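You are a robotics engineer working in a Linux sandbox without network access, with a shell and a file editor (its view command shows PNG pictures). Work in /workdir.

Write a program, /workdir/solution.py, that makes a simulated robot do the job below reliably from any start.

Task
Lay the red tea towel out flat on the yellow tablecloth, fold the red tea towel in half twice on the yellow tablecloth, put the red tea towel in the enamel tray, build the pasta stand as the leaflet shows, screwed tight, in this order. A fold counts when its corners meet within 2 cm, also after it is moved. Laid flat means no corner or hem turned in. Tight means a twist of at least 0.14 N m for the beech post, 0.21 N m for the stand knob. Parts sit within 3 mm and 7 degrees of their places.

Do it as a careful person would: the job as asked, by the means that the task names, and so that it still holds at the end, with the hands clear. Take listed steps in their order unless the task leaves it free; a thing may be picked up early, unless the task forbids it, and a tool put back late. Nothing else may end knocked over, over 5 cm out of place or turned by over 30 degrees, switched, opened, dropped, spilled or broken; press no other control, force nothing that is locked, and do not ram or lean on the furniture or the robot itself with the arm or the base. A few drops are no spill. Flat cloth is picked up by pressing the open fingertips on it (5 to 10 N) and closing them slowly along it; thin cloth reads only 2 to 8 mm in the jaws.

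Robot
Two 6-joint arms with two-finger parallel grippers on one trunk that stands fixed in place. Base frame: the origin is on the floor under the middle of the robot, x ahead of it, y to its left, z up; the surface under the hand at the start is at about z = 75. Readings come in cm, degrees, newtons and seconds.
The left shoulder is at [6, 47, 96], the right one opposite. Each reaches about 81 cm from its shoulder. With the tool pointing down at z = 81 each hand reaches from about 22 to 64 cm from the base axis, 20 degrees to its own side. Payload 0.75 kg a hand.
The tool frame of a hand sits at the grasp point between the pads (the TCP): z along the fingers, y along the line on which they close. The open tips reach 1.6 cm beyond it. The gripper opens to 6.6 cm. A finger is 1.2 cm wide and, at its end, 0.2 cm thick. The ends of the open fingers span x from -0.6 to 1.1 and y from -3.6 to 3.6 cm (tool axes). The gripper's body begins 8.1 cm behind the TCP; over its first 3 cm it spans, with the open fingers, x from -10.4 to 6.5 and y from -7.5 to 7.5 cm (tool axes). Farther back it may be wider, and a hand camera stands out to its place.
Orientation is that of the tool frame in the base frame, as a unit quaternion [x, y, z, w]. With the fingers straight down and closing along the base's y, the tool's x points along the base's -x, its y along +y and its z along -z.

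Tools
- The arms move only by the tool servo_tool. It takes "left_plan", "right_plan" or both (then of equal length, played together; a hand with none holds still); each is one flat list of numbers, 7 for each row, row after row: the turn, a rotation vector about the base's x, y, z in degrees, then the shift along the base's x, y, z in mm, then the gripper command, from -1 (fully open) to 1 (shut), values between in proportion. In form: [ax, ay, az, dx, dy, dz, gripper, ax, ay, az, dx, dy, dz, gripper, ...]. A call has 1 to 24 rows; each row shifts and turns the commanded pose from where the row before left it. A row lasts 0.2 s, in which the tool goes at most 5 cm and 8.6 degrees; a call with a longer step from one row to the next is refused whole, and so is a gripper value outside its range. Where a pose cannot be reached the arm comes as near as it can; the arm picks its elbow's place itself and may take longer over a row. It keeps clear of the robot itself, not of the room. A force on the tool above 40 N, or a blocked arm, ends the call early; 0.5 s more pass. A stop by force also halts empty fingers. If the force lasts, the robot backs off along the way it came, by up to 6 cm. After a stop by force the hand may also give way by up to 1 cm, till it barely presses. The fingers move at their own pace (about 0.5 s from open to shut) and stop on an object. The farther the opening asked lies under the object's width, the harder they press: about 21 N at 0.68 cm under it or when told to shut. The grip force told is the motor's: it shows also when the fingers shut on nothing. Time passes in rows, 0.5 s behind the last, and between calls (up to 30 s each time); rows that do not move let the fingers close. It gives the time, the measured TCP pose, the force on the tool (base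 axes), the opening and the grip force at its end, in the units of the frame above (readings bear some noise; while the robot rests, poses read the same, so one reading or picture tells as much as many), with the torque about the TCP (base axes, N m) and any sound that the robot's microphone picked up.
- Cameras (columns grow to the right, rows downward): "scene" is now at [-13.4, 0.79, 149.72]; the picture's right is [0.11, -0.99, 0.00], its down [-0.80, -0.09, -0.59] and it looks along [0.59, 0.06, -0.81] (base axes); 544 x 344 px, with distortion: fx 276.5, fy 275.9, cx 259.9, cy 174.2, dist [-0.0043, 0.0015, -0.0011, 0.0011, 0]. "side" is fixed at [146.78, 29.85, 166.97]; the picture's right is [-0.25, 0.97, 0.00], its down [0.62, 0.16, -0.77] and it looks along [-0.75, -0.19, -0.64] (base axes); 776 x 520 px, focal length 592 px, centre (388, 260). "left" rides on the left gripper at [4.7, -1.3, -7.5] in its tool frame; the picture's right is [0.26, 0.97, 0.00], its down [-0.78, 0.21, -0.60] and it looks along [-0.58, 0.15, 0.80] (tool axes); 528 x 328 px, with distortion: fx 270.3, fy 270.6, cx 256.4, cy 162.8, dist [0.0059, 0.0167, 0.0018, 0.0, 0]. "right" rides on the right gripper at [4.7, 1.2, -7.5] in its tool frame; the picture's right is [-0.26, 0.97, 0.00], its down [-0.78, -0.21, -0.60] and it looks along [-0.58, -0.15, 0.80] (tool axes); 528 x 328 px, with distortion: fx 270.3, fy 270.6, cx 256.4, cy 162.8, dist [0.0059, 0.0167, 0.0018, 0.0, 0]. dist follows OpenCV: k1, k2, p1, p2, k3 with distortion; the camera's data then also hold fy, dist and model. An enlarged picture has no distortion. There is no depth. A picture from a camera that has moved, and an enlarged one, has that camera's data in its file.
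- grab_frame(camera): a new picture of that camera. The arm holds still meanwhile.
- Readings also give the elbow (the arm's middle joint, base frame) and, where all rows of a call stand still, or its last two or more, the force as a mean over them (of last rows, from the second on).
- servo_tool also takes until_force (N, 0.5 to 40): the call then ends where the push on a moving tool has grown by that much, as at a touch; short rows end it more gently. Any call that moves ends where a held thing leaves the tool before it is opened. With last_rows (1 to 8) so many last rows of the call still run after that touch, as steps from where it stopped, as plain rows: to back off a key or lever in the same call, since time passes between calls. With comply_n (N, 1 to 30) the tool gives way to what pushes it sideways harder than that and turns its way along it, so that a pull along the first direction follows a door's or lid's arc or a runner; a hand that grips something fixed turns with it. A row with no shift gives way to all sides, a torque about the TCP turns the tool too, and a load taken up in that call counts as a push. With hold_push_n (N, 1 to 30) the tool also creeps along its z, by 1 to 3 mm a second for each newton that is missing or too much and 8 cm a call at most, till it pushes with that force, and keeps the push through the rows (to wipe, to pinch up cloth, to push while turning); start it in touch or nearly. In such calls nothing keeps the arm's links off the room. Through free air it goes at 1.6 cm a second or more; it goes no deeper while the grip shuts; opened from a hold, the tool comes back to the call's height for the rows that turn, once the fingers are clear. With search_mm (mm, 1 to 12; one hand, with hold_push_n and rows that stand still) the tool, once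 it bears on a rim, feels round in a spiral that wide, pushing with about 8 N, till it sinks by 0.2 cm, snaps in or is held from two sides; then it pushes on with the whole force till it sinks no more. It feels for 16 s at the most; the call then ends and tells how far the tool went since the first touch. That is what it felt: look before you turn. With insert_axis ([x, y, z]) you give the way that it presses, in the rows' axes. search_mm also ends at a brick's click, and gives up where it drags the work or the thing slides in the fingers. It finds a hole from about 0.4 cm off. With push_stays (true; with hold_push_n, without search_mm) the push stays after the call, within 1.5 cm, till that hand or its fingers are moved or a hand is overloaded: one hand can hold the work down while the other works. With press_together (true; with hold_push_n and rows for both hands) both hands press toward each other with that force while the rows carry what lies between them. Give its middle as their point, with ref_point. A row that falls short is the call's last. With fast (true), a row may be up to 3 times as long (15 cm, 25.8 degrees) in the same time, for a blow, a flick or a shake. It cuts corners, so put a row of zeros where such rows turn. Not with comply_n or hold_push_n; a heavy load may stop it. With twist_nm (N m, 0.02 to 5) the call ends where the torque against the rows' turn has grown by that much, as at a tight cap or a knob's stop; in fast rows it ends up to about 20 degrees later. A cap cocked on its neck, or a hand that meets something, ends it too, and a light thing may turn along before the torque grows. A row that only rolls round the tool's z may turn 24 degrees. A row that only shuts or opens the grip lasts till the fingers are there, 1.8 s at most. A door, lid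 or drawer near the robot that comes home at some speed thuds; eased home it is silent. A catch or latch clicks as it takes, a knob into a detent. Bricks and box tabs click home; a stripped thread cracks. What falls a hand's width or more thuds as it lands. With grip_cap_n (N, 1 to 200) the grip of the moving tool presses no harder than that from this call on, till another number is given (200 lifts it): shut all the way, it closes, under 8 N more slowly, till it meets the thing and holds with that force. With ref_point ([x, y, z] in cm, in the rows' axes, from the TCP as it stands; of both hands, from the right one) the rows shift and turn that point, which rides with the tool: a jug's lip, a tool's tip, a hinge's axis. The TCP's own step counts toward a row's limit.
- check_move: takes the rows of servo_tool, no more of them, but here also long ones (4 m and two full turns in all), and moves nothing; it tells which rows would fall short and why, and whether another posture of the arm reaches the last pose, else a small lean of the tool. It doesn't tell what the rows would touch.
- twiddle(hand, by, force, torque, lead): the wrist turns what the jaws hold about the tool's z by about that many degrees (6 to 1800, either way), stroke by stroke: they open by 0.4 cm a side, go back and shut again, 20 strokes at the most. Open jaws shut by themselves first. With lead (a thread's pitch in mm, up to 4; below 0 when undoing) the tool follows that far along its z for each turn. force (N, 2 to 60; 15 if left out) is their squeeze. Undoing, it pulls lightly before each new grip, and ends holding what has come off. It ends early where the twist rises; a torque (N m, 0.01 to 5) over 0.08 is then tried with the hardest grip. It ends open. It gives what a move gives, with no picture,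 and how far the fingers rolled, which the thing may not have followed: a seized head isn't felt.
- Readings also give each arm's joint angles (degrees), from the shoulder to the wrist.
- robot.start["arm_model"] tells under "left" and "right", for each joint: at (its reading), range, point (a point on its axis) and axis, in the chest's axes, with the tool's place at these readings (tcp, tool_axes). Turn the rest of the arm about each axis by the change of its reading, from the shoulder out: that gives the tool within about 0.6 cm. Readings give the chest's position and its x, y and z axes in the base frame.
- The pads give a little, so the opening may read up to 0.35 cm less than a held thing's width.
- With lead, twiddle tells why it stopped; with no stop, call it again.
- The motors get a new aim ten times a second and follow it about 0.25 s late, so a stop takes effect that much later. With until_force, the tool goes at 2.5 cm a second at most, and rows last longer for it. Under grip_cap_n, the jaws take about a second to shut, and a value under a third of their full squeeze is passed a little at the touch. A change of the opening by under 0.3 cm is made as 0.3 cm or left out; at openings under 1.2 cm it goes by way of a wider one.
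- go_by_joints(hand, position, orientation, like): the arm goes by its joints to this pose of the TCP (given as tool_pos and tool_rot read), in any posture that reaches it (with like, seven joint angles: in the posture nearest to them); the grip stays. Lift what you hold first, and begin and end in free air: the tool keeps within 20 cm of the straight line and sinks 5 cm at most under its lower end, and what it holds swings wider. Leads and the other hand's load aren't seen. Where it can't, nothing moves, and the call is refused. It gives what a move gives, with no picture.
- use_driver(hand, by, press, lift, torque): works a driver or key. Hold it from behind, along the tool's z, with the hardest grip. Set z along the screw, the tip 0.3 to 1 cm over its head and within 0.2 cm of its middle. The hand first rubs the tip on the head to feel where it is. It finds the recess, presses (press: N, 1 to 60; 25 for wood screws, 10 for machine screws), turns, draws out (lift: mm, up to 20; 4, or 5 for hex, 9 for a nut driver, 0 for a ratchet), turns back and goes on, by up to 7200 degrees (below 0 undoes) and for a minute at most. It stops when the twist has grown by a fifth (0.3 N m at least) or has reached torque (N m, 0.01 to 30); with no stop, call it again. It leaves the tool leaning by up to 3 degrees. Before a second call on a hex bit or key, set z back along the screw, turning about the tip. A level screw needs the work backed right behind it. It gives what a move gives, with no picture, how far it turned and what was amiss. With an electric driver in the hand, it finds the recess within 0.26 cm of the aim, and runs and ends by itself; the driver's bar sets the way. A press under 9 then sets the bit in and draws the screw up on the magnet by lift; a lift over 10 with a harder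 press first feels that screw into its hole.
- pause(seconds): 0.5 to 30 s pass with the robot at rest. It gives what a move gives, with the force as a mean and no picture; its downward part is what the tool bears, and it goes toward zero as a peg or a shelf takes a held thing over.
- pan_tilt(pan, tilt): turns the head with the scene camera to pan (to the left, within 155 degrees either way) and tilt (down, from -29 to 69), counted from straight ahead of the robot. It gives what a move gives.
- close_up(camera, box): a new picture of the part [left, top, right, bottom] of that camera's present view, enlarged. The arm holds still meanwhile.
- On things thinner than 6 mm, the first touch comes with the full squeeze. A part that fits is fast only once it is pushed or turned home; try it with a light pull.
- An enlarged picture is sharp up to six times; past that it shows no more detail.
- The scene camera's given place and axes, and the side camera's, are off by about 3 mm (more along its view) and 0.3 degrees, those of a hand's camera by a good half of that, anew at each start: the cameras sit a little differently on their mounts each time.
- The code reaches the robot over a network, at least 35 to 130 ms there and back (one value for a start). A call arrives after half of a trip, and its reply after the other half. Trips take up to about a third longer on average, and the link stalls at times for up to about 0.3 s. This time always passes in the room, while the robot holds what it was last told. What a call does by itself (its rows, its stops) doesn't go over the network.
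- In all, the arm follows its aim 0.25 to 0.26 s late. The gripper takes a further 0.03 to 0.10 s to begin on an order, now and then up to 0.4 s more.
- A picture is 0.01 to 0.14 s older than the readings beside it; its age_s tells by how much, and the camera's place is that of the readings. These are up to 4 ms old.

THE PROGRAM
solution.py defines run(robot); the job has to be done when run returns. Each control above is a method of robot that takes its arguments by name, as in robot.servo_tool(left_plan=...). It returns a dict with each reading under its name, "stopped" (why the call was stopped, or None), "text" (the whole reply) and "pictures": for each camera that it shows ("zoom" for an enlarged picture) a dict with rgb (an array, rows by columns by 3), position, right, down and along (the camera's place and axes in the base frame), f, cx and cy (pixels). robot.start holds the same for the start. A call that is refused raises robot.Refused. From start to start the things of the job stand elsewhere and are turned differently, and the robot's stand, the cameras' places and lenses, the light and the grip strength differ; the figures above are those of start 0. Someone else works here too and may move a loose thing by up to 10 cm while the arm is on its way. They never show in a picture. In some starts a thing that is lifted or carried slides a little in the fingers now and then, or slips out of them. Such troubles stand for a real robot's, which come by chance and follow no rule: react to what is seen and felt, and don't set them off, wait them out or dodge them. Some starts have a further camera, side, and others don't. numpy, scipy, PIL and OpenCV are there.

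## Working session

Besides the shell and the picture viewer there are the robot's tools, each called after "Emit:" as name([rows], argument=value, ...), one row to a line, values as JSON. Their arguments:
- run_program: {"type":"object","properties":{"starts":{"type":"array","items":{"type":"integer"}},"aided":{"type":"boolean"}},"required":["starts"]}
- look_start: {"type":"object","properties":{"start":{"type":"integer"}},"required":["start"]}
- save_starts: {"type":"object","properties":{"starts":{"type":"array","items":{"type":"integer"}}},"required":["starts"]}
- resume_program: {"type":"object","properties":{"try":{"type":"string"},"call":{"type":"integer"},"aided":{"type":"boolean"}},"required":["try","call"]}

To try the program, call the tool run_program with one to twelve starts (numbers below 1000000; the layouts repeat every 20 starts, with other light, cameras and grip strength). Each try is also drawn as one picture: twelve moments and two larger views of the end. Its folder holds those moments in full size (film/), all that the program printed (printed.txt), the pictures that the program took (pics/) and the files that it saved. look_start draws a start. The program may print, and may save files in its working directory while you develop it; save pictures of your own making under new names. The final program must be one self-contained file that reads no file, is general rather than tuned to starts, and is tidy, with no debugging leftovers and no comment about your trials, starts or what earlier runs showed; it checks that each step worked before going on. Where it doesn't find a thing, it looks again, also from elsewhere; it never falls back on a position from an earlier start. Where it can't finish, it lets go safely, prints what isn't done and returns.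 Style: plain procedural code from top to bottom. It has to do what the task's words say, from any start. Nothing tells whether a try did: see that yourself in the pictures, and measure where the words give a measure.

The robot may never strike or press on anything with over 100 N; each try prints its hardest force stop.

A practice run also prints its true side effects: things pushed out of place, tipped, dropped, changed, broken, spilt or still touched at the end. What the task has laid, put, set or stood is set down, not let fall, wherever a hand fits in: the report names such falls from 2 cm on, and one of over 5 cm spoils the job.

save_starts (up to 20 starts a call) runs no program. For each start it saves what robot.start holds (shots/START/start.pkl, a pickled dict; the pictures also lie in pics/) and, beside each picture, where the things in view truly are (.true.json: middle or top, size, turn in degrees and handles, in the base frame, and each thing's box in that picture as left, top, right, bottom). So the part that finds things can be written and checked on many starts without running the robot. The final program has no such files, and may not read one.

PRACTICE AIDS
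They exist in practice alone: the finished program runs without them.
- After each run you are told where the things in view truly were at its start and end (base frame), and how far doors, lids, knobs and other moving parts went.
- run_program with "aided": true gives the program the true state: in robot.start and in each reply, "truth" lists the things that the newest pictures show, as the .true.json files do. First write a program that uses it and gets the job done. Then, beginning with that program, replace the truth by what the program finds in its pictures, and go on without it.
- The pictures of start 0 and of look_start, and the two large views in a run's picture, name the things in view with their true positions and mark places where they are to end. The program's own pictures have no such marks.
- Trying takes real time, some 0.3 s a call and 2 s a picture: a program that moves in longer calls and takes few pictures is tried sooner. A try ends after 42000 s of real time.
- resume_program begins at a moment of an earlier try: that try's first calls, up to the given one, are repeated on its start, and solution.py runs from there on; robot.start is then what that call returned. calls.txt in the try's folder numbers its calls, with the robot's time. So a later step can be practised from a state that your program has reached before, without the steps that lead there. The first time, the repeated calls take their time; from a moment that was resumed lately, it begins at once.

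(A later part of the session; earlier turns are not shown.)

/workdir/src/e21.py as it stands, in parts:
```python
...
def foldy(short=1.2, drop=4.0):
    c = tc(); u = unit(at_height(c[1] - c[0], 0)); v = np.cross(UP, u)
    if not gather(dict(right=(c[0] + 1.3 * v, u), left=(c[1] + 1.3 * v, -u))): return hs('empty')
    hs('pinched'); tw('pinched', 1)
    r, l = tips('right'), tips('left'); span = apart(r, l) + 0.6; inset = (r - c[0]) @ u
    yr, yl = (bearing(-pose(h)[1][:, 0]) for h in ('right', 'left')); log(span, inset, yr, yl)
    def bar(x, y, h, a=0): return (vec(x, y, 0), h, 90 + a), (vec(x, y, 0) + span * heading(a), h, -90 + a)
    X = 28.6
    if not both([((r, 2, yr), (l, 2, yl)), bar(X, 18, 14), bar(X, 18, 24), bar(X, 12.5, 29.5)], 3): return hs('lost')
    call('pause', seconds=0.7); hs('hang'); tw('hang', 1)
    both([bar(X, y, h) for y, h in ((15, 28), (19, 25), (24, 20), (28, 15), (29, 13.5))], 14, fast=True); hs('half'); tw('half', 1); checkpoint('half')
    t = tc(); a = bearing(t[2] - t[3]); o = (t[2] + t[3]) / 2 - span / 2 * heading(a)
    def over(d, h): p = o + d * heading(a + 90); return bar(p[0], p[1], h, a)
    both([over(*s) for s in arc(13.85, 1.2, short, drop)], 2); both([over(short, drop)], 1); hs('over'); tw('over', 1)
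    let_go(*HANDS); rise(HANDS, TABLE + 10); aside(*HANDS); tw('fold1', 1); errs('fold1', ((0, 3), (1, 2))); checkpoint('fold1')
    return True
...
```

```bash
cd /workdir && cat src/core.py && cat src/cloth.py
```

```text
import cv2
import numpy as np
from scipy import fft
from scipy.optimize import least_squares
from scipy.spatial import ConvexHull
from scipy.spatial.transform import Rotation

# Lengths are in cm and angles in degrees, in the base frame as the scene camera sees it.
HANDS = ("left", "right")
JOINTS = [0, 1, 3, 4, 5, 6]
UP = np.array([0.0, 0.0, 1.0])
ORIGIN = np.zeros(3)
LEVEL = np.eye(3)
TABLE = 75.0
OPEN = 6.6
TIP = 1.6
REACH = 59.5  # from the shoulder to the wrist
PLAY = np.array([0.13, 1.05, 0.36, 0.1, 0.14, 0.12])  # how far each joint trails its aim by friction
SAG = np.array([0, 1.0, 0, 0, 0, 0])  # how far each joint hangs under its aim
STIFFNESS = np.array([3.0, 10.0, 10.0, 0.7, 2.0, 0.7])  # of the joints, in N cm per square degree

S = {}  # what is known of the robot and the things


class Failed(Exception):
    """A step could not be done."""


def need(done, what):
    if not done:
        raise Failed(what)


def attempt(step, *args, tries=3):
    """Does a step, and begins it again if it fails."""
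    for _ in range(tries - 1):
        try:
            return step(*args)
        except Failed as problem:
            print(f"Trying again: {problem}.")
            log('AGAIN', problem)
    return step(*args)


# ---------------------------------------------------------------- geometry

def vec(*a):
    return np.array(a, float)


def unit(v):
    v = np.asarray(v, float)
    return v / (np.linalg.norm(v, axis=-1, keepdims=True) + 1e-12)


def norm(v):
    return float(np.linalg.norm(v))


def rot(v):
    """Rotation matrix of a rotation vector."""
    return cv2.Rodrigues(np.radians(np.asarray(v, float)))[0]


def rotvec(R):
    return Rotation.from_matrix(R).as_rotvec(degrees=True)


def turn_onto(a, b):
    """The smallest rotation that takes the direction a to b."""
    normal = np.cross(unit(a), unit(b))
    return rot(unit(normal) * angle(a, b))


def angle(a, b):
    return float(np.degrees(np.arccos(np.clip(unit(a) @ unit(b), -1, 1))))


def heading(yaw):
    return vec(np.cos(np.radians(yaw)), np.sin(np.radians(yaw)), 0)


def bearing(v):
    return float(np.degrees(np.arctan2(v[1], v[0])))


def wrap(a, period=360):
    return (a + period / 2) % period - period / 2


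def at_height(p, z):
    return vec(p[0], p[1], z)


def apart(a, b):
    """Level distance."""
    return float(np.hypot(a[0] - b[0], a[1] - b[1]))


def tool(yaw, lean=0.0):
    """Fingers down, the hand camera looking toward yaw, the fingers leaning that way by lean."""
    return rot(yaw * UP) @ rot((0, -lean, 0)) @ np.diag([-1.0, 1.0, -1.0])


# ---------------------------------------------------------------- arm model

def forward(hand, q):
    """Tool position, tool axes and Jacobian at the joint angles q, as the motors tell them."""
    m = S["model"][hand]
    R, t = LEVEL, ORIGIN
    axes, points = [], []
    for a, c, d in zip(m["axis"], m["point"], q - m["at"]):
        axes.append(R @ a)
        points.append(R @ c + t)
        turn = rot(a * d)
        R, t = R @ turn, t + R @ (c - turn @ c)
    p, axes = R @ m["tcp"] + t, np.array(axes)
    return p, R @ m["axes"], np.vstack([np.radians(np.cross(axes, p - np.array(points))).T, axes.T])


def actual(hand, q, errors=None):
    """The same for the real arm: errors holds its joint offsets, its base's shift and tilt, and its sag."""
    e = S["errors"][hand] if errors is None else errors
    upper, fore, wrist = np.sin(np.radians([q[1] + 11, q[1] + q[2], q[1] + q[2] + q[4]]))
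    p, R, J = forward(hand, q + e[:6] + vec(0, e[11] * (upper + fore - 1.4) / 2, e[12] * (fore - 1), 0, e[13] * wrist, 0))
    tilt = rot((e[9], e[10], 0))
    return tilt @ (p - shoulder(hand)) + shoulder(hand) + e[6:9], tilt @ R, J


def shoulder(hand):
    return S["model"][hand]["point"][1]


def inverse(hand, p, R, q, model=actual, stiff=0.3):
    """Joint angles near q for a tool pose, and whether they reach it."""
    low, high = S["model"][hand]["range"].T
    weight = vec(1, 1, 1, stiff, stiff, stiff)
    q = np.array(q, float)
    for _ in range(40):
        p0, R0, J = model(hand, q)
        e = np.r_[p - p0, rotvec(R @ R0.T)] * weight
        if norm(e) < 0.002:
            break
        J = J * weight[:, None]
        step = np.linalg.solve(J.T @ J + 1e-4 * np.eye(6), J.T @ e)
        q = np.clip(q + step * min(1, 20 / (abs(step).max() + 1e-9)), low + 3, high - 3)
    return q, norm(e) < 0.05


def posture(hand, p, R):
    """Joint angles with the elbow up and the wrist bent down for a tool pose, or None."""
    m = S["model"][hand]
    way = bearing(p - 20 * R[:, 2] - shoulder(hand))
    base = m["at"][0] + wrap(way - bearing(m["point"][4] - shoulder(hand))) * np.sign(m["axis"][0][2])
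    seeds = [vec(base, 25, 70, 0, 70, roll) for roll in range(-150, 151, 30)]
    q, reached = inverse(hand, p, R, min(seeds, key=lambda s: norm(rotvec(forward(hand, s)[1] @ R.T))))
    return q if reached and q[2] > 18 and q[4] > 12 and abs(q[3]) < 110 else None


def setup(robot):
    start = robot.start
    S.clear()
    S.update(robot=robot, model={}, errors={}, mount={}, lens={}, q={}, slack={}, grip={}, opening={}, force={}, sights={}, held={},
             built=[], filled=[], strays=set())
    origin, axes = vec(*start["chest position"]), np.array(start["chest axes"], float).T
    for hand in HANDS:
        m = start["arm_model"][hand]
        S["model"][hand] = dict(
            at=vec(*m["at"])[JOINTS], range=np.array(m["range"])[JOINTS],
            point=np.array(m["point"])[JOINTS] @ axes.T + origin, axis=unit(np.array(m["axis"])[JOINTS] @ axes.T),
            tcp=axes @ m["tcp"] + origin, axes=Rotation.from_matrix(axes @ np.array(m["tool_axes"]).T).as_matrix())
        S["errors"][hand], S["slack"][hand], S["sights"][hand] = np.zeros(14), np.zeros(6), []
        S["grip"][hand] = start[hand + "_opening"]
    note(start)
    S["aim"] = {hand: forward(hand, S["q"][hand])[1] for hand in HANDS}


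def note(reply):
    """Keeps the readings of a reply; the joint angles are sharpened by the finer tool readings."""
    for hand in HANDS:
        if hand + "_tool_pos" in reply:
            q = vec(*reply[hand + "_joint angles"])[JOINTS]
            p, R, J = forward(hand, q)
            e = np.r_[reply[hand + "_tool_pos"] - p, rotvec(Rotation.from_quat(reply[hand + "_tool_rot"]).as_matrix() @ R.T)]
            weight = vec(5, 5, 5, 1, 1, 1)
            J = J * weight[:, None]
            S["q"][hand] = q + np.linalg.solve(J.T @ J + np.eye(6), J.T @ (e * weight))
            S["opening"][hand] = reply[hand + "_opening"]
            S["force"][hand] = vec(*reply.get(hand + "_mean force", reply[hand + "_contact_force"]))
            S["reply"] = reply
    return reply


def track(reply, args):
    """Follows how the tools are told to stand; a stop sets the aim of both arms to where they are."""
    for hand in HANDS:
        for turn in np.reshape(args.get(hand + "_plan", []), (-1, 7))[:, :3]:
            S["aim"][hand] = rot(turn) @ S["aim"][hand]
        if reply.get("stopped"):
            S["aim"][hand], S["slack"][hand] = forward(hand, S["q"][hand])[1], np.zeros(6)
    return reply


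def call(name, **args):
    return track(note(getattr(S["robot"], name)(**args)), args)


def pose(hand):
    return actual(hand, S["q"][hand])[:2]


# ---------------------------------------------------------------- moving

def row(a, b, opening, share=1.0):
    """A row of servo_tool that goes that share of the way from the aim a to the aim b."""
    turn, shift = rotvec(b[1] @ a[1].T), 10 * (b[0] - a[0])
    return [float(v) for v in (*turn * share, *shift * share, np.clip(1 - 2 * opening / OPEN, -1, 1))]


def still(openings):
    """Rows in which only the fingers move."""
    return sum((row((ORIGIN, LEVEL), (ORIGIN, LEVEL), opening) for opening in openings), [])


def follow(ways, openings=None, rest=1, free=True, **options):
    """Takes the arms along ways, {hand: [joint angles, ...]}, in step, leading each joint by its friction.

    With free false, what an arm falls short of its way is remembered as the push that it keeps up.
    """
    S["grip"].update(openings or {})
    targets, runs, plans, size = {}, {}, {hand: [] for hand in ways}, 3 if options.get("fast") else 1
    for hand, way in ways.items():
        q, slack, run = S["q"][hand], S["slack"][hand], np.zeros(6)
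        targets[hand] = [q + slack]
        for k, step in enumerate(way):
            slack = np.clip(np.clip(slack, -PLAY, PLAY) + PLAY * (step - q) / 0.03, -PLAY, PLAY)
            targets[hand] += [q + slack] * (k == 0) + [step + slack]
            q, run = step, run * (run * (step - q) >= 0) + step - q
        runs[hand] = run
    aims = {hand: [forward(hand, q) for q in qs] for hand, qs in targets.items()}
    if all(abs(qs[1] - qs[0]).max() < 0.5 for qs in targets.values()):
        aims = {hand: poses[:1] + poses[2:] for hand, poses in aims.items()}
    for k in range(1, min(map(len, aims.values()))):
        whole = [row(poses[k - 1], poses[k], 0) for poses in aims.values()]
        n = int(max(max(norm(r[:3]) / 8.4, norm(r[3:6]) / 49) for r in whole) / size) + 1
        for hand, poses in aims.items():
            plans[hand] += row(poses[k - 1], poses[k], S["grip"][hand], 1 / n) * n
    plans = {hand + "_plan": rows + still([S["grip"][hand]] * rest) for hand, rows in plans.items()}
    for first in range(0, min(map(len, plans.values())), 24 * 7):
        reply = call("servo_tool", **{name: rows[first:first + 24 * 7] for name, rows in plans.items()}, **options)
        if reply["stopped"]:
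            break
    for hand, run in runs.items():
        slack = targets[hand][-1] - S["q"][hand]
        followed = (abs(run) > 0.7) | ((S["q"][hand] - ways[hand][-1] + run) * np.sign(run) > 0.1) & (abs(run) > 0.03)
        if not reply["stopped"]:
            S["slack"][hand] = np.where(followed, PLAY * np.sign(run), np.clip(slack, -PLAY, PLAY)) if free else slack
    return reply


def lines(paths, step=3.0):
    """Joint angles along straight lines from where the tools are through their poses, {hand: [(p, R), ...]}, in step."""
    paths = {hand: [pose(hand), *poses] for hand, poses in paths.items()}
    ways = {hand: [S["q"][hand]] for hand in paths}
    for leg in range(1, min(map(len, paths.values()))):
        legs = {hand: (*path[leg - 1], path[leg][0] - path[leg - 1][0], rotvec(path[leg][1] @ path[leg - 1][1].T)) for hand, path in paths.items()}
        n = int(max(max(norm(by) / step, norm(turn) / min(max(7.5, 1.6 * step), 4 * step)) for _, _, by, turn in legs.values())) + 1
        for hand, (p, R, by, turn) in legs.items():
            for k in range(1, n + 1):
                q, reached = inverse(hand, p + by * k / n, rot(turn * k / n) @ R, ways[hand][-1])
                if not reached and norm(actual(hand, q)[0] - p - by * k / n) > 0.7:
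                    raise Failed(f"the {hand} arm does not reach {np.round(p + by).tolist()}")
                ways[hand].append(q)
    return {hand: way[1:] for hand, way in ways.items()}


def carry(paths, step=2.5, least=0.08, **options):
    """Takes what the hands hold along their paths, and tells whether they still hold it."""
    ways = lines(paths, step)
    for _ in range(4):
        stopped = follow(ways, **options)["stopped"]
        if not stopped or min(S["opening"][hand] for hand in ways) < least:
            break
        done = int(np.argmin(sum(np.linalg.norm(np.array(way) - S["q"][hand], axis=1) for hand, way in ways.items())))
        ways = {hand: way[min(done + 1, len(way) - 1):] for hand, way in ways.items()}
    return min(S["opening"][hand] for hand in ways) >= least


def straight(hand, poses, step=3.0):
    return lines({hand: poses}, step)[hand]


def move(hand, p, R=None, step=3.0, opening=None, **options):
    R = pose(hand)[1] if R is None else R
    return follow({hand: straight(hand, [(np.array(p, float), R)], step)}, None if opening is None else {hand: opening}, **options)


def shift(hand, by, **options):
    return move(hand, pose(hand)[0] + by, **options)


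def drawn_in(hand, p, R):
    """The point p, drawn level toward the shoulder as far as it takes to reach it."""
    arm = p - 20 * R[:, 2] - shoulder(hand)
    room = np.sqrt(REACH ** 2 - arm[2] ** 2)
    return p - at_height(arm, 0) * max(0, 1 - room / apart(arm, ORIGIN))


def column(hand, q, height, step):
    """Joint angles that take the tool straight up from where it is at q to height."""
    p, R, _ = actual(hand, q)
    way = [q]
    for z in np.linspace(p[2], height, int(max(height - p[2], 0) / step + 0.9) + 1)[1:]:
        way.append(inverse(hand, drawn_in(hand, at_height(p, z), R), R, way[-1])[0])
    return way


def route(hand, p, R, height, step):
    """Joint angles that take the tool up to height, across by the joints, and down to the pose."""
    goal = posture(hand, np.array(p, float), R)
    if goal is None:
        raise Failed(f"the {hand} arm does not reach {np.round(p).tolist()}")
    way, down = column(hand, S["q"][hand], height, step), column(hand, goal, height, step)[::-1]
    q0, a, b = way[-1], actual(hand, way[-1])[0], actual(hand, down[0])[0]
    n = int(max(1.2 * norm(b - a) / step, abs(down[0] - q0).max() / (2 * step))) + 1
    for k in range(1, n + 1):
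        q = q0 + (down[0] - q0) * k / n
        here, axes, _ = actual(hand, q)
        way.append(inverse(hand, at_height(here, max(here[2], a[2] + (b[2] - a[2]) * k / n)), axes, q)[0])
    return way[1:] + down[1:]


def together(ways, openings=None, **options):
    """Follows ways of unequal length."""
    n = max(map(len, ways.values()))
    return follow({hand: way + way[-1:] * (n - len(way)) for hand, way in ways.items()}, openings, **options)


def travel(goals, height=0.0, step=4.5, opening=None, **options):
    """Takes the tools through free air, at height or above, to their poses, {hand: (p, R)}."""
    openings = None if opening is None else dict.fromkeys(goals, opening)
    reply = together({hand: route(hand, p, R, height, step) for hand, (p, R) in goals.items()}, openings, **options)
    need(not reply["stopped"], "an arm was stopped on its way")


def rise(hands, height, step=4.0, **options):
    return together({hand: column(hand, S["q"][hand], height, step) for hand in hands}, **options)


def settle(hand, p, R, within=0.06, point=ORIGIN, tries=6, along=ORIGIN):
    """Brings the tool, and most exactly its point (tool axes), to the pose against the joints' friction; errors along matter less."""
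    scale = LEVEL - 0.75 * np.outer(along, along)
    for _ in range(tries):
        here, axes, J = actual(hand, S["q"][hand])
        off, turned = p + R @ point - here - axes @ point, rotvec(R @ axes.T)
        if norm(scale @ off) < within and norm(turned) < 0.6 + 3 * within:
            return True
        if norm(off) > 0.8 or norm(turned) > 2:
            move(hand, p, R, step=0.8)
            continue
        J = np.vstack([scale @ (J[:3] + np.radians(np.cross(J[3:].T, axes @ point)).T), 0.06 * J[3:]])
        wanted, best = np.r_[scale @ off, 0.06 * turned], None
        for choice in range(1, 64):
            used = np.array([choice >> j & 1 for j in range(6)], bool)
            step = np.zeros(6)
            step[used] = np.linalg.lstsq(J[:, used], wanted, rcond=None)[0]
            doubt = 0.04 + np.maximum(0.14 - abs(step), 0) + 0.08 * abs(np.sign(step) * PLAY - S["slack"][hand])
            cost = norm(J @ step - wanted) ** 2 + norm(doubt * used * np.linalg.norm(J, axis=0)) ** 2
            if best is None or cost < best[0]:
                best = cost, step
        follow({hand: [S["q"][hand] + best[1]]})
    return False


def reach(goals, within=0.4, step=3.0, **options):
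    """Moves straight to the poses, {hand: (p, R)}, and moves on if the soft joints leave a tool short of its pose."""
    for _ in range(3):
        reply = follow(lines({hand: [goal] for hand, goal in goals.items()}, step), **options)
        goals = {hand: goal for hand, goal in goals.items() if norm(pose(hand)[0] - goal[0]) > within}
        if reply["stopped"] or not goals:
            break
    return reply


def pushed(hand, way):
    """Notes that the joints are loaded by a push of the tool along way."""
    torque = actual(hand, S["q"][hand])[2][:3].T @ unit(way)
    S["slack"][hand] = PLAY * np.clip(torque / 0.1, -1, 1)


def bias(hand, push):
    """Takes the lead out of the joints and sets their aims so that the tool pushes with that force where it is."""
    q = S["q"][hand]
    aim = q + actual(hand, q)[2][:3].T @ push / STIFFNESS
    rows = row(forward(hand, q + S["slack"][hand]), forward(hand, aim), S["grip"][hand])
    if not call("servo_tool", **{hand + "_plan": rows})["stopped"]:
        S["slack"][hand] = aim - S["q"][hand]


def grip(hand, opening, **options):
    """Moves only the fingers, and returns the opening that they reach."""
    S["grip"][hand] = opening
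    call("servo_tool", **{hand + "_plan": still([opening] * 2)}, **options)
    return S["opening"][hand]


# ---------------------------------------------------------------- seeing the towel

AREA, CELL = ((16, 80), (-2, 70)), 0.2
TOWEL = (37.5, 27.1)
TRAY, RIM = (24.6, 19.1), 2.9


def disc(radius):
    n = 2 * int(round(radius / CELL)) + 1
    return cv2.getStructuringElement(cv2.MORPH_ELLIPSE, (n, n))


def cells(points):
    """Rows and columns in a map of the area."""
    return (np.asarray(points)[..., :2] - vec(AREA[0][0], AREA[1][0])) / CELL


def places(cells, z=TABLE):
    xy = np.asarray(cells) * CELL + vec(AREA[0][0], AREA[1][0])
    return np.concatenate([xy, np.full_like(xy[..., :1], z)], -1)


def largest(mask):
    """The outline of the largest patch of a map, as rows and columns."""
    outlines = cv2.findContours(mask.astype(np.uint8), cv2.RETR_EXTERNAL, cv2.CHAIN_APPROX_NONE)[0]
    return max(outlines, key=cv2.contourArea)[:, 0, ::-1] if outlines else np.zeros((0, 2), int)


def filled(outline, like):
    return cv2.fillPoly(np.zeros(like.shape[:2], np.uint8), [np.round(outline[:, ::-1]).astype(np.int32)], 1) > 0


def tints(rgb, shown):
    """How much redder, bluer and lighter than the tablecloth each place is."""
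    r, g, b = np.log(cv2.GaussianBlur(rgb.astype(np.float32) + 6, (0, 0), 0.7)).transpose(2, 0, 1)
    yellow = shown & (r - g < 0.35) & (g - b > 0.2) & (r > 4.7)
    return [c - np.median(c[yellow if yellow.any() else shown]) for c in (r - g, b - g, r)]


def table_map(pic, z=TABLE + 0.2):
    """Maps of where the picture shows the towel and the bare tablecloth."""
    rgb, _, shown = top_view(pic, z, CELL, AREA)
    redder, bluer, lighter = tints(rgb, shown)
    red = shown & (redder > 0.3) & (bluer > 0.12) & (lighter > -1.1)
    checks = largest(cv2.morphologyEx(red.astype(np.uint8), cv2.MORPH_CLOSE, disc(1.3)))
    towel = np.zeros_like(red)
    if len(checks) > 40:
        core = filled(checks, red)
        near = cv2.dilate(core.astype(np.uint8), disc(1.0)) > 0
        usual = np.median(bluer[core])
        pale = (bluer > 0.55 * usual) & (bluer < usual + 0.09) & (lighter > -0.33)
        towel = filled(largest(cv2.morphologyEx((core | near & pale).astype(np.uint8), cv2.MORPH_OPEN, disc(0.2))), red)
    bare = shown & (abs(redder) < 0.2) & (bluer < 0.13 + 0.25 * np.minimum(lighter, 0))
    return dict(towel=towel, bare=bare, shown=shown, rgb=rgb, tints=(redder, bluer, lighter))


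def four_corners(outline):
    """The four points of an outline that span the most of it, counter-clockwise from above."""
    hull = outline[ConvexHull(outline).vertices].astype(float)
    gap = hull[None] - hull[:, None]
    side = gap[:, :, None, 0] * gap[:, None, :, 1] - gap[:, :, None, 1] * gap[:, None, :, 0]
    a, c = np.unravel_index(np.argmax(side.max(2) - side.min(2)), side.shape[:2])
    return hull[[a, side[a, c].argmin(), c, side[a, c].argmax()]]


def tray_in(pic):
    """The middle of the tray and the way its length points, from its blue rim; or None."""
    m = table_map(pic, TABLE + RIM)
    redder, bluer, lighter = m["tints"]
    white = (m["shown"] & (bluer > 0.2) & (redder < 0.02) & (lighter > -0.45) & ~m["towel"]).astype(np.uint8)
    outline = largest(cv2.morphologyEx(white, cv2.MORPH_OPEN, disc(1.5)))
    if len(outline) < 200:
        return None
    dish = filled(outline[ConvexHull(outline).vertices], white)
    blue = np.clip(bluer - redder - np.median((bluer - redder)[dish]), 0, 0.2)
    box = cv2.boxPoints(cv2.minAreaRect(outline.astype(np.float32)))
    way = bearing(max(box[1] - box[0], box[2] - box[1], key=norm))
    best = at_height(places(box.mean(0)), TABLE), wrap(way, 180)
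    for step in (0.5, 0.15):
        line = np.arange(-6, 7) * step
        tries = [(best[0] + vec(x, y, 0), best[1] + 2 * a) for x in line for y in line for a in line[::2]]
        scores = sample(cv2.GaussianBlur(blue, (0, 0), 0.8 * step / CELL), cells([border(*t, TRAY, 2) for t in tries])[..., ::-1]).mean(1)
        best = tries[np.argmax(scores)]
    return best if scores.max() > 0.03 else None


def rectangle(middle, yaw, size):
    """Corners counter-clockwise from the near right one."""
    return middle + np.array([a * size[0] * heading(yaw) + b * size[1] * heading(yaw + 90) for a, b in ((-1, -1), (1, -1), (1, 1), (-1, 1))]) / 2


def border(middle, yaw, size, gap=0.0):
    """Points along the sides of a rectangle, but not within gap of its corners."""
    corners = rectangle(middle, yaw, size)
    ends = [(a + gap * unit(b - a), b - gap * unit(b - a)) for a, b in zip(corners, np.roll(corners, -1, 0))]
    return np.vstack([np.linspace(a, b, 14) for a, b in ends])
```

```bash
cd /workdir && cat src/e9.py; echo ------; cat src/e12.py; echo ------; cat src/e20.py; echo -----; cat src/dev.py; cat mk.sh lg.sh tmp/d2.py tmp/d2x.py
```

```text
def run(robot):
    fresh(robot)
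    m = tw('start'); tray = tray_in(m['pic']); S['tray'] = tray
    Y = 13.2
    move_tray(tray, (vec(tray[0][0], Y + 37.5 + 12, TABLE), 0))
    goal = rectangle(vec(43.5, Y + 13.5, TABLE), 0, TOWEL)
    pull_corner(matched(m['corners'], goal), goal, 0); aside()
    c = matched(tw('nr')['corners'], goal)
    v = unit(c[3] - c[0]); u = np.cross(v, UP); yaw = bearing(v)
    pinch(dict(right=(c[0] + 1.8 * u + 1.0 * v, yaw), left=(c[3] + 1.8 * u - 2.5 * v, yaw))); hs('pinched')
    span = apart(tips('left'), tips('right'))
    def edge(x, h, y=Y + 2.5): return (vec(x, y, 0), h, 90), (vec(x, y + span, 0), h, 90)
    both([((tips('right'), 2, yaw), (tips('left'), 2, yaw)), edge(34, 14), edge(34, 28), edge(30, 36.5)], 3.5); hs('hang'); tw('hang', 1)
    both([edge(*s) for s in ((37, 36.5), (43, 36.5), (46, 36), (45.9, 35.5), (45, 30), (42, 24), (38, 18), (34, 12.5), (30, 8), (28, 4), (28, 3))], 14, fast=True)
    hs('laid'); let_go('left'); aside(); tw('laid', 1); checkpoint('laid')
    t = tc(); u = unit(at_height(t[1] - t[0], 0)); v = np.cross(UP, u); yaw = bearing(u)
    pinch(dict(left=(t[1] - 1.3 * u + 1.8 * v, yaw))); hs('pinched')
    span = 37.5 - 4.05 - 1.3 - 0.7
    r, l = tips('right'), tips('left')
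    def turned(x, h, a, s=span, dx=0): return (vec(x + dx, Y + 4, 0), h + abs(dx) * 0 + 2.5 * (h > 20), 90 - a), (vec(x, Y + 4, 0) + s * heading(a), h, a)
    both([((r, 4, 90), (l, 2, yaw)), turned(27, 14, 0, span - 3), turned(28, 26, 15), turned(34, 26, 45), turned(42, 26, 70), turned(48, 25, 90)], 3); hs('hang2'); tw('hang2', 1)
    both([turned(48, 22.5, 90), turned(43, 18, 90, dx=-1), turned(35, 10, 90, dx=-2), turned(27.5, 2.5, 90, dx=-2.7)]); hs('down2'); tw('down2', 1)
    let_go('left', 'right'); aside('right'); aside()
    m = tw('flat', 1); checkpoint('flat')
------

def run(robot):
    again(robot, 31); Y = 13.2
    span = apart(tips('left'), tips('right')) + 0.8
    def edge(x, h, y=2.0, dx=0, dh=0): return (vec(x, Y + y, 0), h, 90), (vec(x + dx, Y + y + span, 0), h + dh, 90)
    path = ((25, 37.5, 0), (35, 37.5, 1.2), (45, 37.5, 2.4), (50, 37.2, 3), (50, 34.5, 3), (47, 27, 3), (43, 20, 3), (38, 14, 3), (34, 9, 3), (31, 5, 2.5), (29, 3.5, 2.5), (28.9, 3.5, 2.5))
    both([edge(*path[0], dx=-1)], 1.5); call('pause', seconds=1.0); hs('start')
    both([edge(*s, dx=-1) for s in path[1:]], 14.5, fast=True)
    let_go('left', 'right'); aside('right'); aside(); tw('laid', 1); checkpoint('laid')
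    if truth('tea towel')['lies_open'] < 0.93: return
    t = tc(); far = (t[1] + t[2]) / 2; u = heading(bearing(t[2] - t[1]) - 90)
    if far[0] < 61.5:
        slide(far - 3 * u, vec(62.5 - 3, Y + 13.8, 0), bearing(u), -bearing(u)); aside(); tw('flat', 1)
    checkpoint('flat')
    c = tc(); v = unit(at_height(c[3] - c[0], 0)); u = np.cross(v, UP); yaw = bearing(v)
    if not pinch(dict(right=(c[0] + INSET * u + 1.0 * v, yaw), left=(c[3] + INSET * u - 1.5 * v, yaw))): return hs('empty')
    hs('pinched')
    span = apart(tips('left'), tips('right')); inset = (tips('right') - c[0]) @ v
    if not both([((tips('right'), 2, yaw), (tips('left'), 2, yaw)), edge(27.5, 12, 1.5), edge(27, 23.5, 1.5), edge(27, 18, 1.5), edge(28, 15, 1.5)]): return hs('lost')
    hs('back'); tw('back', 1); checkpoint('back')
    t = tc(); v = unit(at_height(t[2] - t[1], 0)); u = np.cross(v, UP); yaw = bearing(v)
    o = (t[1] + t[2]) / 2 - (27.1 / 2 - inset) * v
    def over(d, h): return (o - d * u, h, yaw), (o - d * u + span * v, h, yaw)
    both([over(13, 12), over(8.5, 8), over(BITE, 3.5)], 2); both([over(BITE, 3)], 1); hs('over'); tw('over', 1)
    let_go('left', 'right'); aside('right'); aside(); m = tw('fold1', 1); checkpoint('fold1')
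    c = matched(m['corners'], rectangle(m['corners'].mean(0), 0, (19, 27)))
    v = unit(c[2] + c[3] - c[0] - c[1])
    a, b = 0.45 * c[0] + 0.55 * c[1], 0.45 * c[3] + 0.55 * c[2]
    w = norm(b - a); mid = (a + b) / 2
    drag(a + INSET * v, v, [(mid + d * v, z) for d, z in ((-6, 5), (-1, 8), (4, 7), (w / 2 - BITE, 3.5))]); aside()
    tw('fold2', 1); checkpoint('fold2')
------

def fold2(drop=4.8, short=5.0):
    t = tc(); m = see_towel(); out = places(m['outline'])
    u = unit(at_height(t[2] + t[3] - t[1] - t[0], 0)); v = np.cross(UP, u); yaw = bearing(v)
    o = (t[0] + t[1]) / 2; side = (out[abs((out - o) @ u - 4) < 2] - o) @ v
    a, b = o + (side.min() + 2.8) * v, o - 2.0 * v
    a, b = (p + (((out[abs((out - p) @ v) < 1] - p) @ u).min() - 0.2) * u for p in (a, b)); log(a, b)
    if not gather(dict(right=(a, u), left=(b, u)), 2, 5.7, 0.5): return hs('empty')
    hs('pinched2'); tw('pinched2', 1)
    r, l = tips('right'), tips('left'); span = apart(r, l) + 0.4; inset = (o - l) @ v
    def bar(x, y, h, a=90): return (vec(x, y, 0), h, a), (vec(x, y, 0) + span * heading(a), h, a)
    Y = 15.5
    if not both([((r, 2, yaw), (l, 2, yaw)), bar(31, Y, 12), bar(28, Y, 21), bar(20.5, Y, 25)], 3): return hs('lost')
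    call('pause', seconds=0.7); hs('hang2'); tw('hang2', 1)
    both([bar(20.5, Y, 19.5)], 1.5); hs('gap'); tw('gap', 1)
    both([bar(x, Y, h) for x, h in ((27, 19), (33, 17), (39, 13.5), (44, 10.5))], 3); hs('half2'); tw('half2', 1); checkpoint('half2')
    t = tc(); k = (t[2] + t[3]) / 2; m = see_towel(); out = places(m['outline'])
    near = out[(out[:, 0] < k[0] + 2) & (out[:, 1] < k[1] - 2) & (out[:, 1] > k[1] - 15)]; a = 90 - np.degrees(np.arctan(np.polyfit(near[:, 1], near[:, 0], 1)[0])); log('a', a)
    a = np.clip(a, 82, 98); w = heading(a); n = heading(a - 90); o = k - (inset + span) * w
    def over(d, h): p = o + d * n; return bar(p[0], p[1], h, a)
    both([over(13, 10.8), over(10, 10), over(8, 8.7), over(6.3, 7), over(short, drop)], 2); both([over(short, drop)], 1); hs('over2'); tw('over2', 1)
    let_go(*HANDS); rise(HANDS, TABLE + 10); aside(*HANDS); tw('fold2', 1); checkpoint('fold2')
def run(robot):
    again(robot, 90); tw('fold1'); t = tc()
    stroke(t[3] + vec(-3, -12, 0), t[2] - t[3]); tw('s1'); t = tc()
    stroke(t[0] + vec(3.5, -3.5, 0), t[1] - t[0] - vec(0.3, 0, 0)); aside('left'); tw('s2', 1); checkpoint('s2')
    fold2()
-----


import pickle, base64, zlib, traceback, time
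np.set_printoptions(precision=2, suppress=True, linewidth=200)
T0 = time.time()
def log(*a):
    with open('log.txt', 'a') as f:
        print(f"[{S.get('reply', {}).get('time_s', 0):.0f}#{S.get('calls', 0)} {time.time()-T0:.0f}]", *[round(x, 2) if isinstance(x, float) else x for x in a], file=f)
def lean_copy(x):
    if isinstance(x, dict):
        return {k: lean_copy(v) for k, v in x.items() if k not in ('robot', 'pictures', 'truth') and not isinstance(k, tuple) and not (k == 'rgb' and 'eye' in x)}
    if isinstance(x, list): return [lean_copy(v) for v in x]
    return x
def checkpoint(name):
    pickle.dump(lean_copy(S), open(f'cp_{name}.pkl', 'wb')); log('checkpoint', name)
def dump(name, x):
    pickle.dump(x, open(name + '.pkl', 'wb'))
def call(name, **args):
    r = track(note(getattr(S["robot"], name)(**args)), args)
    S['calls'] = S.get('calls', 0) + 1
    if 'truth' in r: S['truth'] = r['truth']
    if r.get('stopped'): log('  stopped:', name, str(r['stopped'])[:150])
    return r
def truth(name=None):
    t = S['truth']; t = t['things'] if isinstance(t, dict) else t
    return t if name is None else next((o for o in t if name in o['name']), None)
def resume(robot):
    if not STATE: return False
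    S.clear(); S.update(pickle.loads(zlib.decompress(base64.b64decode(STATE)))); S['robot'] = robot
    S.setdefault('held', {}); S.setdefault('built', []); S.setdefault('filled', []); S.setdefault('strays', set()); S.setdefault('aim', {h: forward(h, S['q'][h] + S['slack'][h])[1] for h in HANDS})
    return True
def keep(name, pic):
    dump(f"pic_{S['calls']:04d}_{name}", {k: v for k, v in pic.items() if not isinstance(k, tuple)})
    return pic
_look = look
def look(camera, *a, **k):
    return keep(camera, _look(camera, *a, **k))
_follow = follow
def follow(ways, *a, **k):
    before = {h: (S['q'][h].copy(), S['slack'][h].copy()) for h in ways}
    r = _follow(ways, *a, **k)
    with open('moves.pkl', 'ab') as f:
        pickle.dump((S['calls'], before, {h: np.array(w) for h, w in ways.items()}, {h: (S['q'][h], S['slack'][h], S['force'][h], r[h + '_moment']) for h in ways}, k), f)
    return r
def text2(r):
    for l in r['text'].split('\n'):
        if any(k in l.lower() for k in ('sound', 'click', 'crack', 'thud', 'heard')): log('   |', l[:200])
def begin(robot, hands=HANDS):
    if resume(robot): return
    setup(robot); mount_cameras(robot.start); survey()
    log({k: v[0] for k, v in S['parts'].items()})
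    for hand in hands:
        r = calibrate(hand, VIEWS[hand]); log(hand, len(r) // 6, S['errors'][hand], float(np.sqrt((r ** 2).mean())))
        park(hand)
    checkpoint('cal')
#!/bin/sh
# mk.sh EXP [cp]: x.py + exp
cat src/x.py src/$1.py > src/_e.py && python3 build.py _e ${2:-runs/011_start0/cp_cal.pkl}
#!/bin/sh
r=${3:-$(ls -d runs/* | tail -1)}; date +%H:%M; echo $r; sed -e 's/  */ /g' -e "s/'foot_top_z'/z/" -e "s/'yaw': //" -e "s/'tilt': /t/" -e 's/true [a-z]* /T/' -e 's/stopped: servo_tool stopped in/STOP/' -e 's/; the commanded.*//' -e 's/\[ /[/g' -e 's/ \]/]/g' -e 's/^\[\([0-9]*\)#\([0-9]*\) [0-9]*\]/\1#\2/' $r/log.txt | grep -v "${1:-zzzz}" | cut -c1-${2:-170}; grep -A12 Traceback $r/printed.txt | tail -5
exec(open('/workdir/tmp/dry.py').read())
C=np.array([[24.6,14,75.1],[62.3,13,75.1],[61.8,41,75.1],[25,41.6,75.9]])
seq=eval(sys.argv[1]) if len(sys.argv)>1 else {}
def tw_(name,*a,**k):
    global C
    if name in seq: C=np.c_[np.reshape(seq[name],(4,2)),np.full(4,75.)]
    print('tw',name); return {}
ns.update(tw=tw_,tc=lambda:C,again=lambda *a:0,keep=lambda *a:0,errs=lambda *a:0,press=lambda *a:0,close_along=lambda d,p:[S['opening'].update({h:.3}) for h in d] or 1)
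exec(open('/workdir/tmp/d2x.py').read())
ns['run'](R)
```

```bash
cd /workdir; ls runs; grep -n "def pinch" -r src tmp old* 2>/dev/null | head
```

```text
002_start0
003_start0
004_start0
004_start4
005_start0
006_start3
007_start3
008_start0
009_start2
009_start3
009_start6
009_start7
009_start9
010_start2
011_start0
012_start0
013_start0
014_start0
015_start0
016_start0
017_start0
018_start0
019_start0
020_start0
021_start0
022_start0
023_start0
024_start0
025_start0
026_start0
027_start0
028_start0
029_start0
030_start0
031_start0
032_start0
033_start0
034_start0
035_start0
036_start0
037_start0
038_start0
039_start0
040_start0
041_start0
042_start0
043_start0
044_start0
045_start0
046_start0
047_start0
048_start0
049_start0
050_start0
src/e1.py:7:def pinch(hand, p, R, width=3.0, push=7):
src/e17.py:5:def pinch(spots, gape=GAPE, level=True, push=7):
```

```bash
cd /workdir && sed -i 's/(vec(x, y, 0) + span \* heading(a), h, -90 + a)/(vec(x, y, 0) + span * heading(a), h, 90 + a)/; s/((15, 28), (19, 25), (24, 20), (28, 15), (29, 13.5))/((15, 28), (19, 25), (23.5, 20), (26.5, 15), (27.3, 13.3))/' src/e21.py && ./mk.sh e21 runs/019_start0/cp_laid.pkl && python3 tmp/d2.py "dict(half=(23.5,27,61,27,61.2,13.5,23.5,13.5))" 2>&1 | tail -40; cat tmp/dry.py | head -60
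```

```text
call 39
tw flat
travel right 12 maxstep 9.0 lo [ 54.  29.  45.   0.  57. -24.] hi [69. 58. 55. 10. 96. 54.] [26.9 15.  79.7]
travel left 12 maxstep 7.0 lo [20.  1. 46.  0. 65. 29.] hi [29. 59. 89. 36. 91. 97.] [60.1 14.7 79.7]
tw pinched
both right 17 maxstep 6.0 lo [ 69.  35.  44.   1.  50. -25.] hi [ 71.  62.  48.  10.  67. -18.] [ 28.6  12.5 104.5]
both left 17 maxstep 9.0 lo [21. 37. 44.  3. 59. 93.] hi [ 31.  63.  48.  37.  68. 119.] [ 62.4  12.5 104.5]
tw hang
both right 6 maxstep 19.0 lo [ 69.  35.  43.   0.  13. -22.] hi [ 73.  61.  46.   1.  67. -17.] [28.6 27.3 88.3]
both left 6 maxstep 7.0 lo [ 19.  36.  44.   3.  60. 107.] hi [ 31.  48.  47.   3.  77. 119.] [62.4 27.3 88.3]
tw half
both right 13 maxstep 8.0 lo [ 72.  54.  43.   0.  13. -19.] hi [ 75.  61.  46.   1.  60. -16.] [25.4 14.7 79. ]
both left 13 maxstep 4.0 lo [ 19.  46.  45.   3.  62. 107.] hi [ 31.  56.  49.   3.  83. 119.] [59.3 14.7 79. ]
tw over
travel left 15 maxstep 9.0 lo [-28.  -9.  46.   2.  62.  -6.] hi [ 31.  53. 126.   3.  68. 119.] [30.7 59.9 91.4]
travel right 15 maxstep 7.0 lo [ 60.  13.  40.   1.  66. -19.] hi [ 72.  57.  99.   1.  69. -11.] [ 25.9 -12.3  91.4]
tw fold1
# dry run of solution.py against a kinematic stand-in (reach check only)
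import sys,pickle,numpy as np,os
os.chdir('/tmp');ns={};exec(compile(open('/workdir/solution.py').read(),'s','exec'),ns)
st=pickle.load(open('/workdir/shots/0/start.pkl','rb'))
class R: start=st
ns['setup'](R);ns['mount_cameras'](st)
S=ns['S'];old=pickle.load(open('/workdir/runs/011_start0/cp_cal.pkl','rb'))
for k in ('errors','mount','parts'): S[k]=old[k]
VERB=1
def follow_(ways,openings=None,rest=1,free=True,**o):
    S['grip'].update(openings or {})
    for h,w in ways.items():
        w=np.array([S['q'][h],*w]);S['q'][h]=w[-1];S['aim'][h]=ns['forward'](h,w[-1])[1]
        if len(w)>4 and VERB:print(sys._getframe(2).f_code.co_name,h,len(w),'maxstep',abs(np.diff(w,axis=0)).max().round(0),'lo',w.min(0).round(0),'hi',w.max(0).round(0),ns['tips'](h).round(1))
    return dict(stopped=None)
ns['follow']=follow_
for k in ('log','hs','sz','sv','tp','checkpoint','text','text2','bias'): ns[k]=lambda *a,**k:None
ns['look']=lambda *a,**k:dict(S['lens']['scene'])
for k in ('spot','see_held','gauge','spot_stand','seated'): ns[k]=lambda *a,**k:True
ns['fit_stand']=lambda *a,**k:(ns['foot'](),ns['stand_yaw'](),1)
def see_rods_():
    c=-np.ones(8);c[S['filled']]=1
    if 'right' not in S['held']: c[:]=np.where(c>0,1,0.01)
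    return c,np.zeros(8)
ns['see_rods']=see_rods_
ns['building_site']=lambda:np.array([43,20.5,75.])
ns['call']=lambda *a,**k:dict(stopped=None)
def roll_(hand,by,*a,**k):
    S['q'][hand]=S['q'][hand]-np.r_[np.zeros(5),by];assert abs(S['q'][hand][5])<175,S['q'];print('roll',round(by),S['q'][hand][5].round());return by,'twist_nm' in k
ns['roll']=roll_
def wind_(hand,j): S['q'][hand]=np.r_[S['q'][hand][:5],j]
ns['wind_to']=wind_
def grip_(hand,o,**k):
    who=sys._getframe(1)
    if who.f_code.co_name=='regrip' and o==0: S['opening'][hand]=ns['WIDTH'][who.f_locals['name']]-.15
    else: S['opening'][hand]=ns['WIDTH'][ns['kind_of'](S['held'][hand][0])]-.15 if hand in S['held'] and o==0 else max(o,3)
    return S['opening'][hand]
ns['grip']=grip_
globals().update(ns)
```

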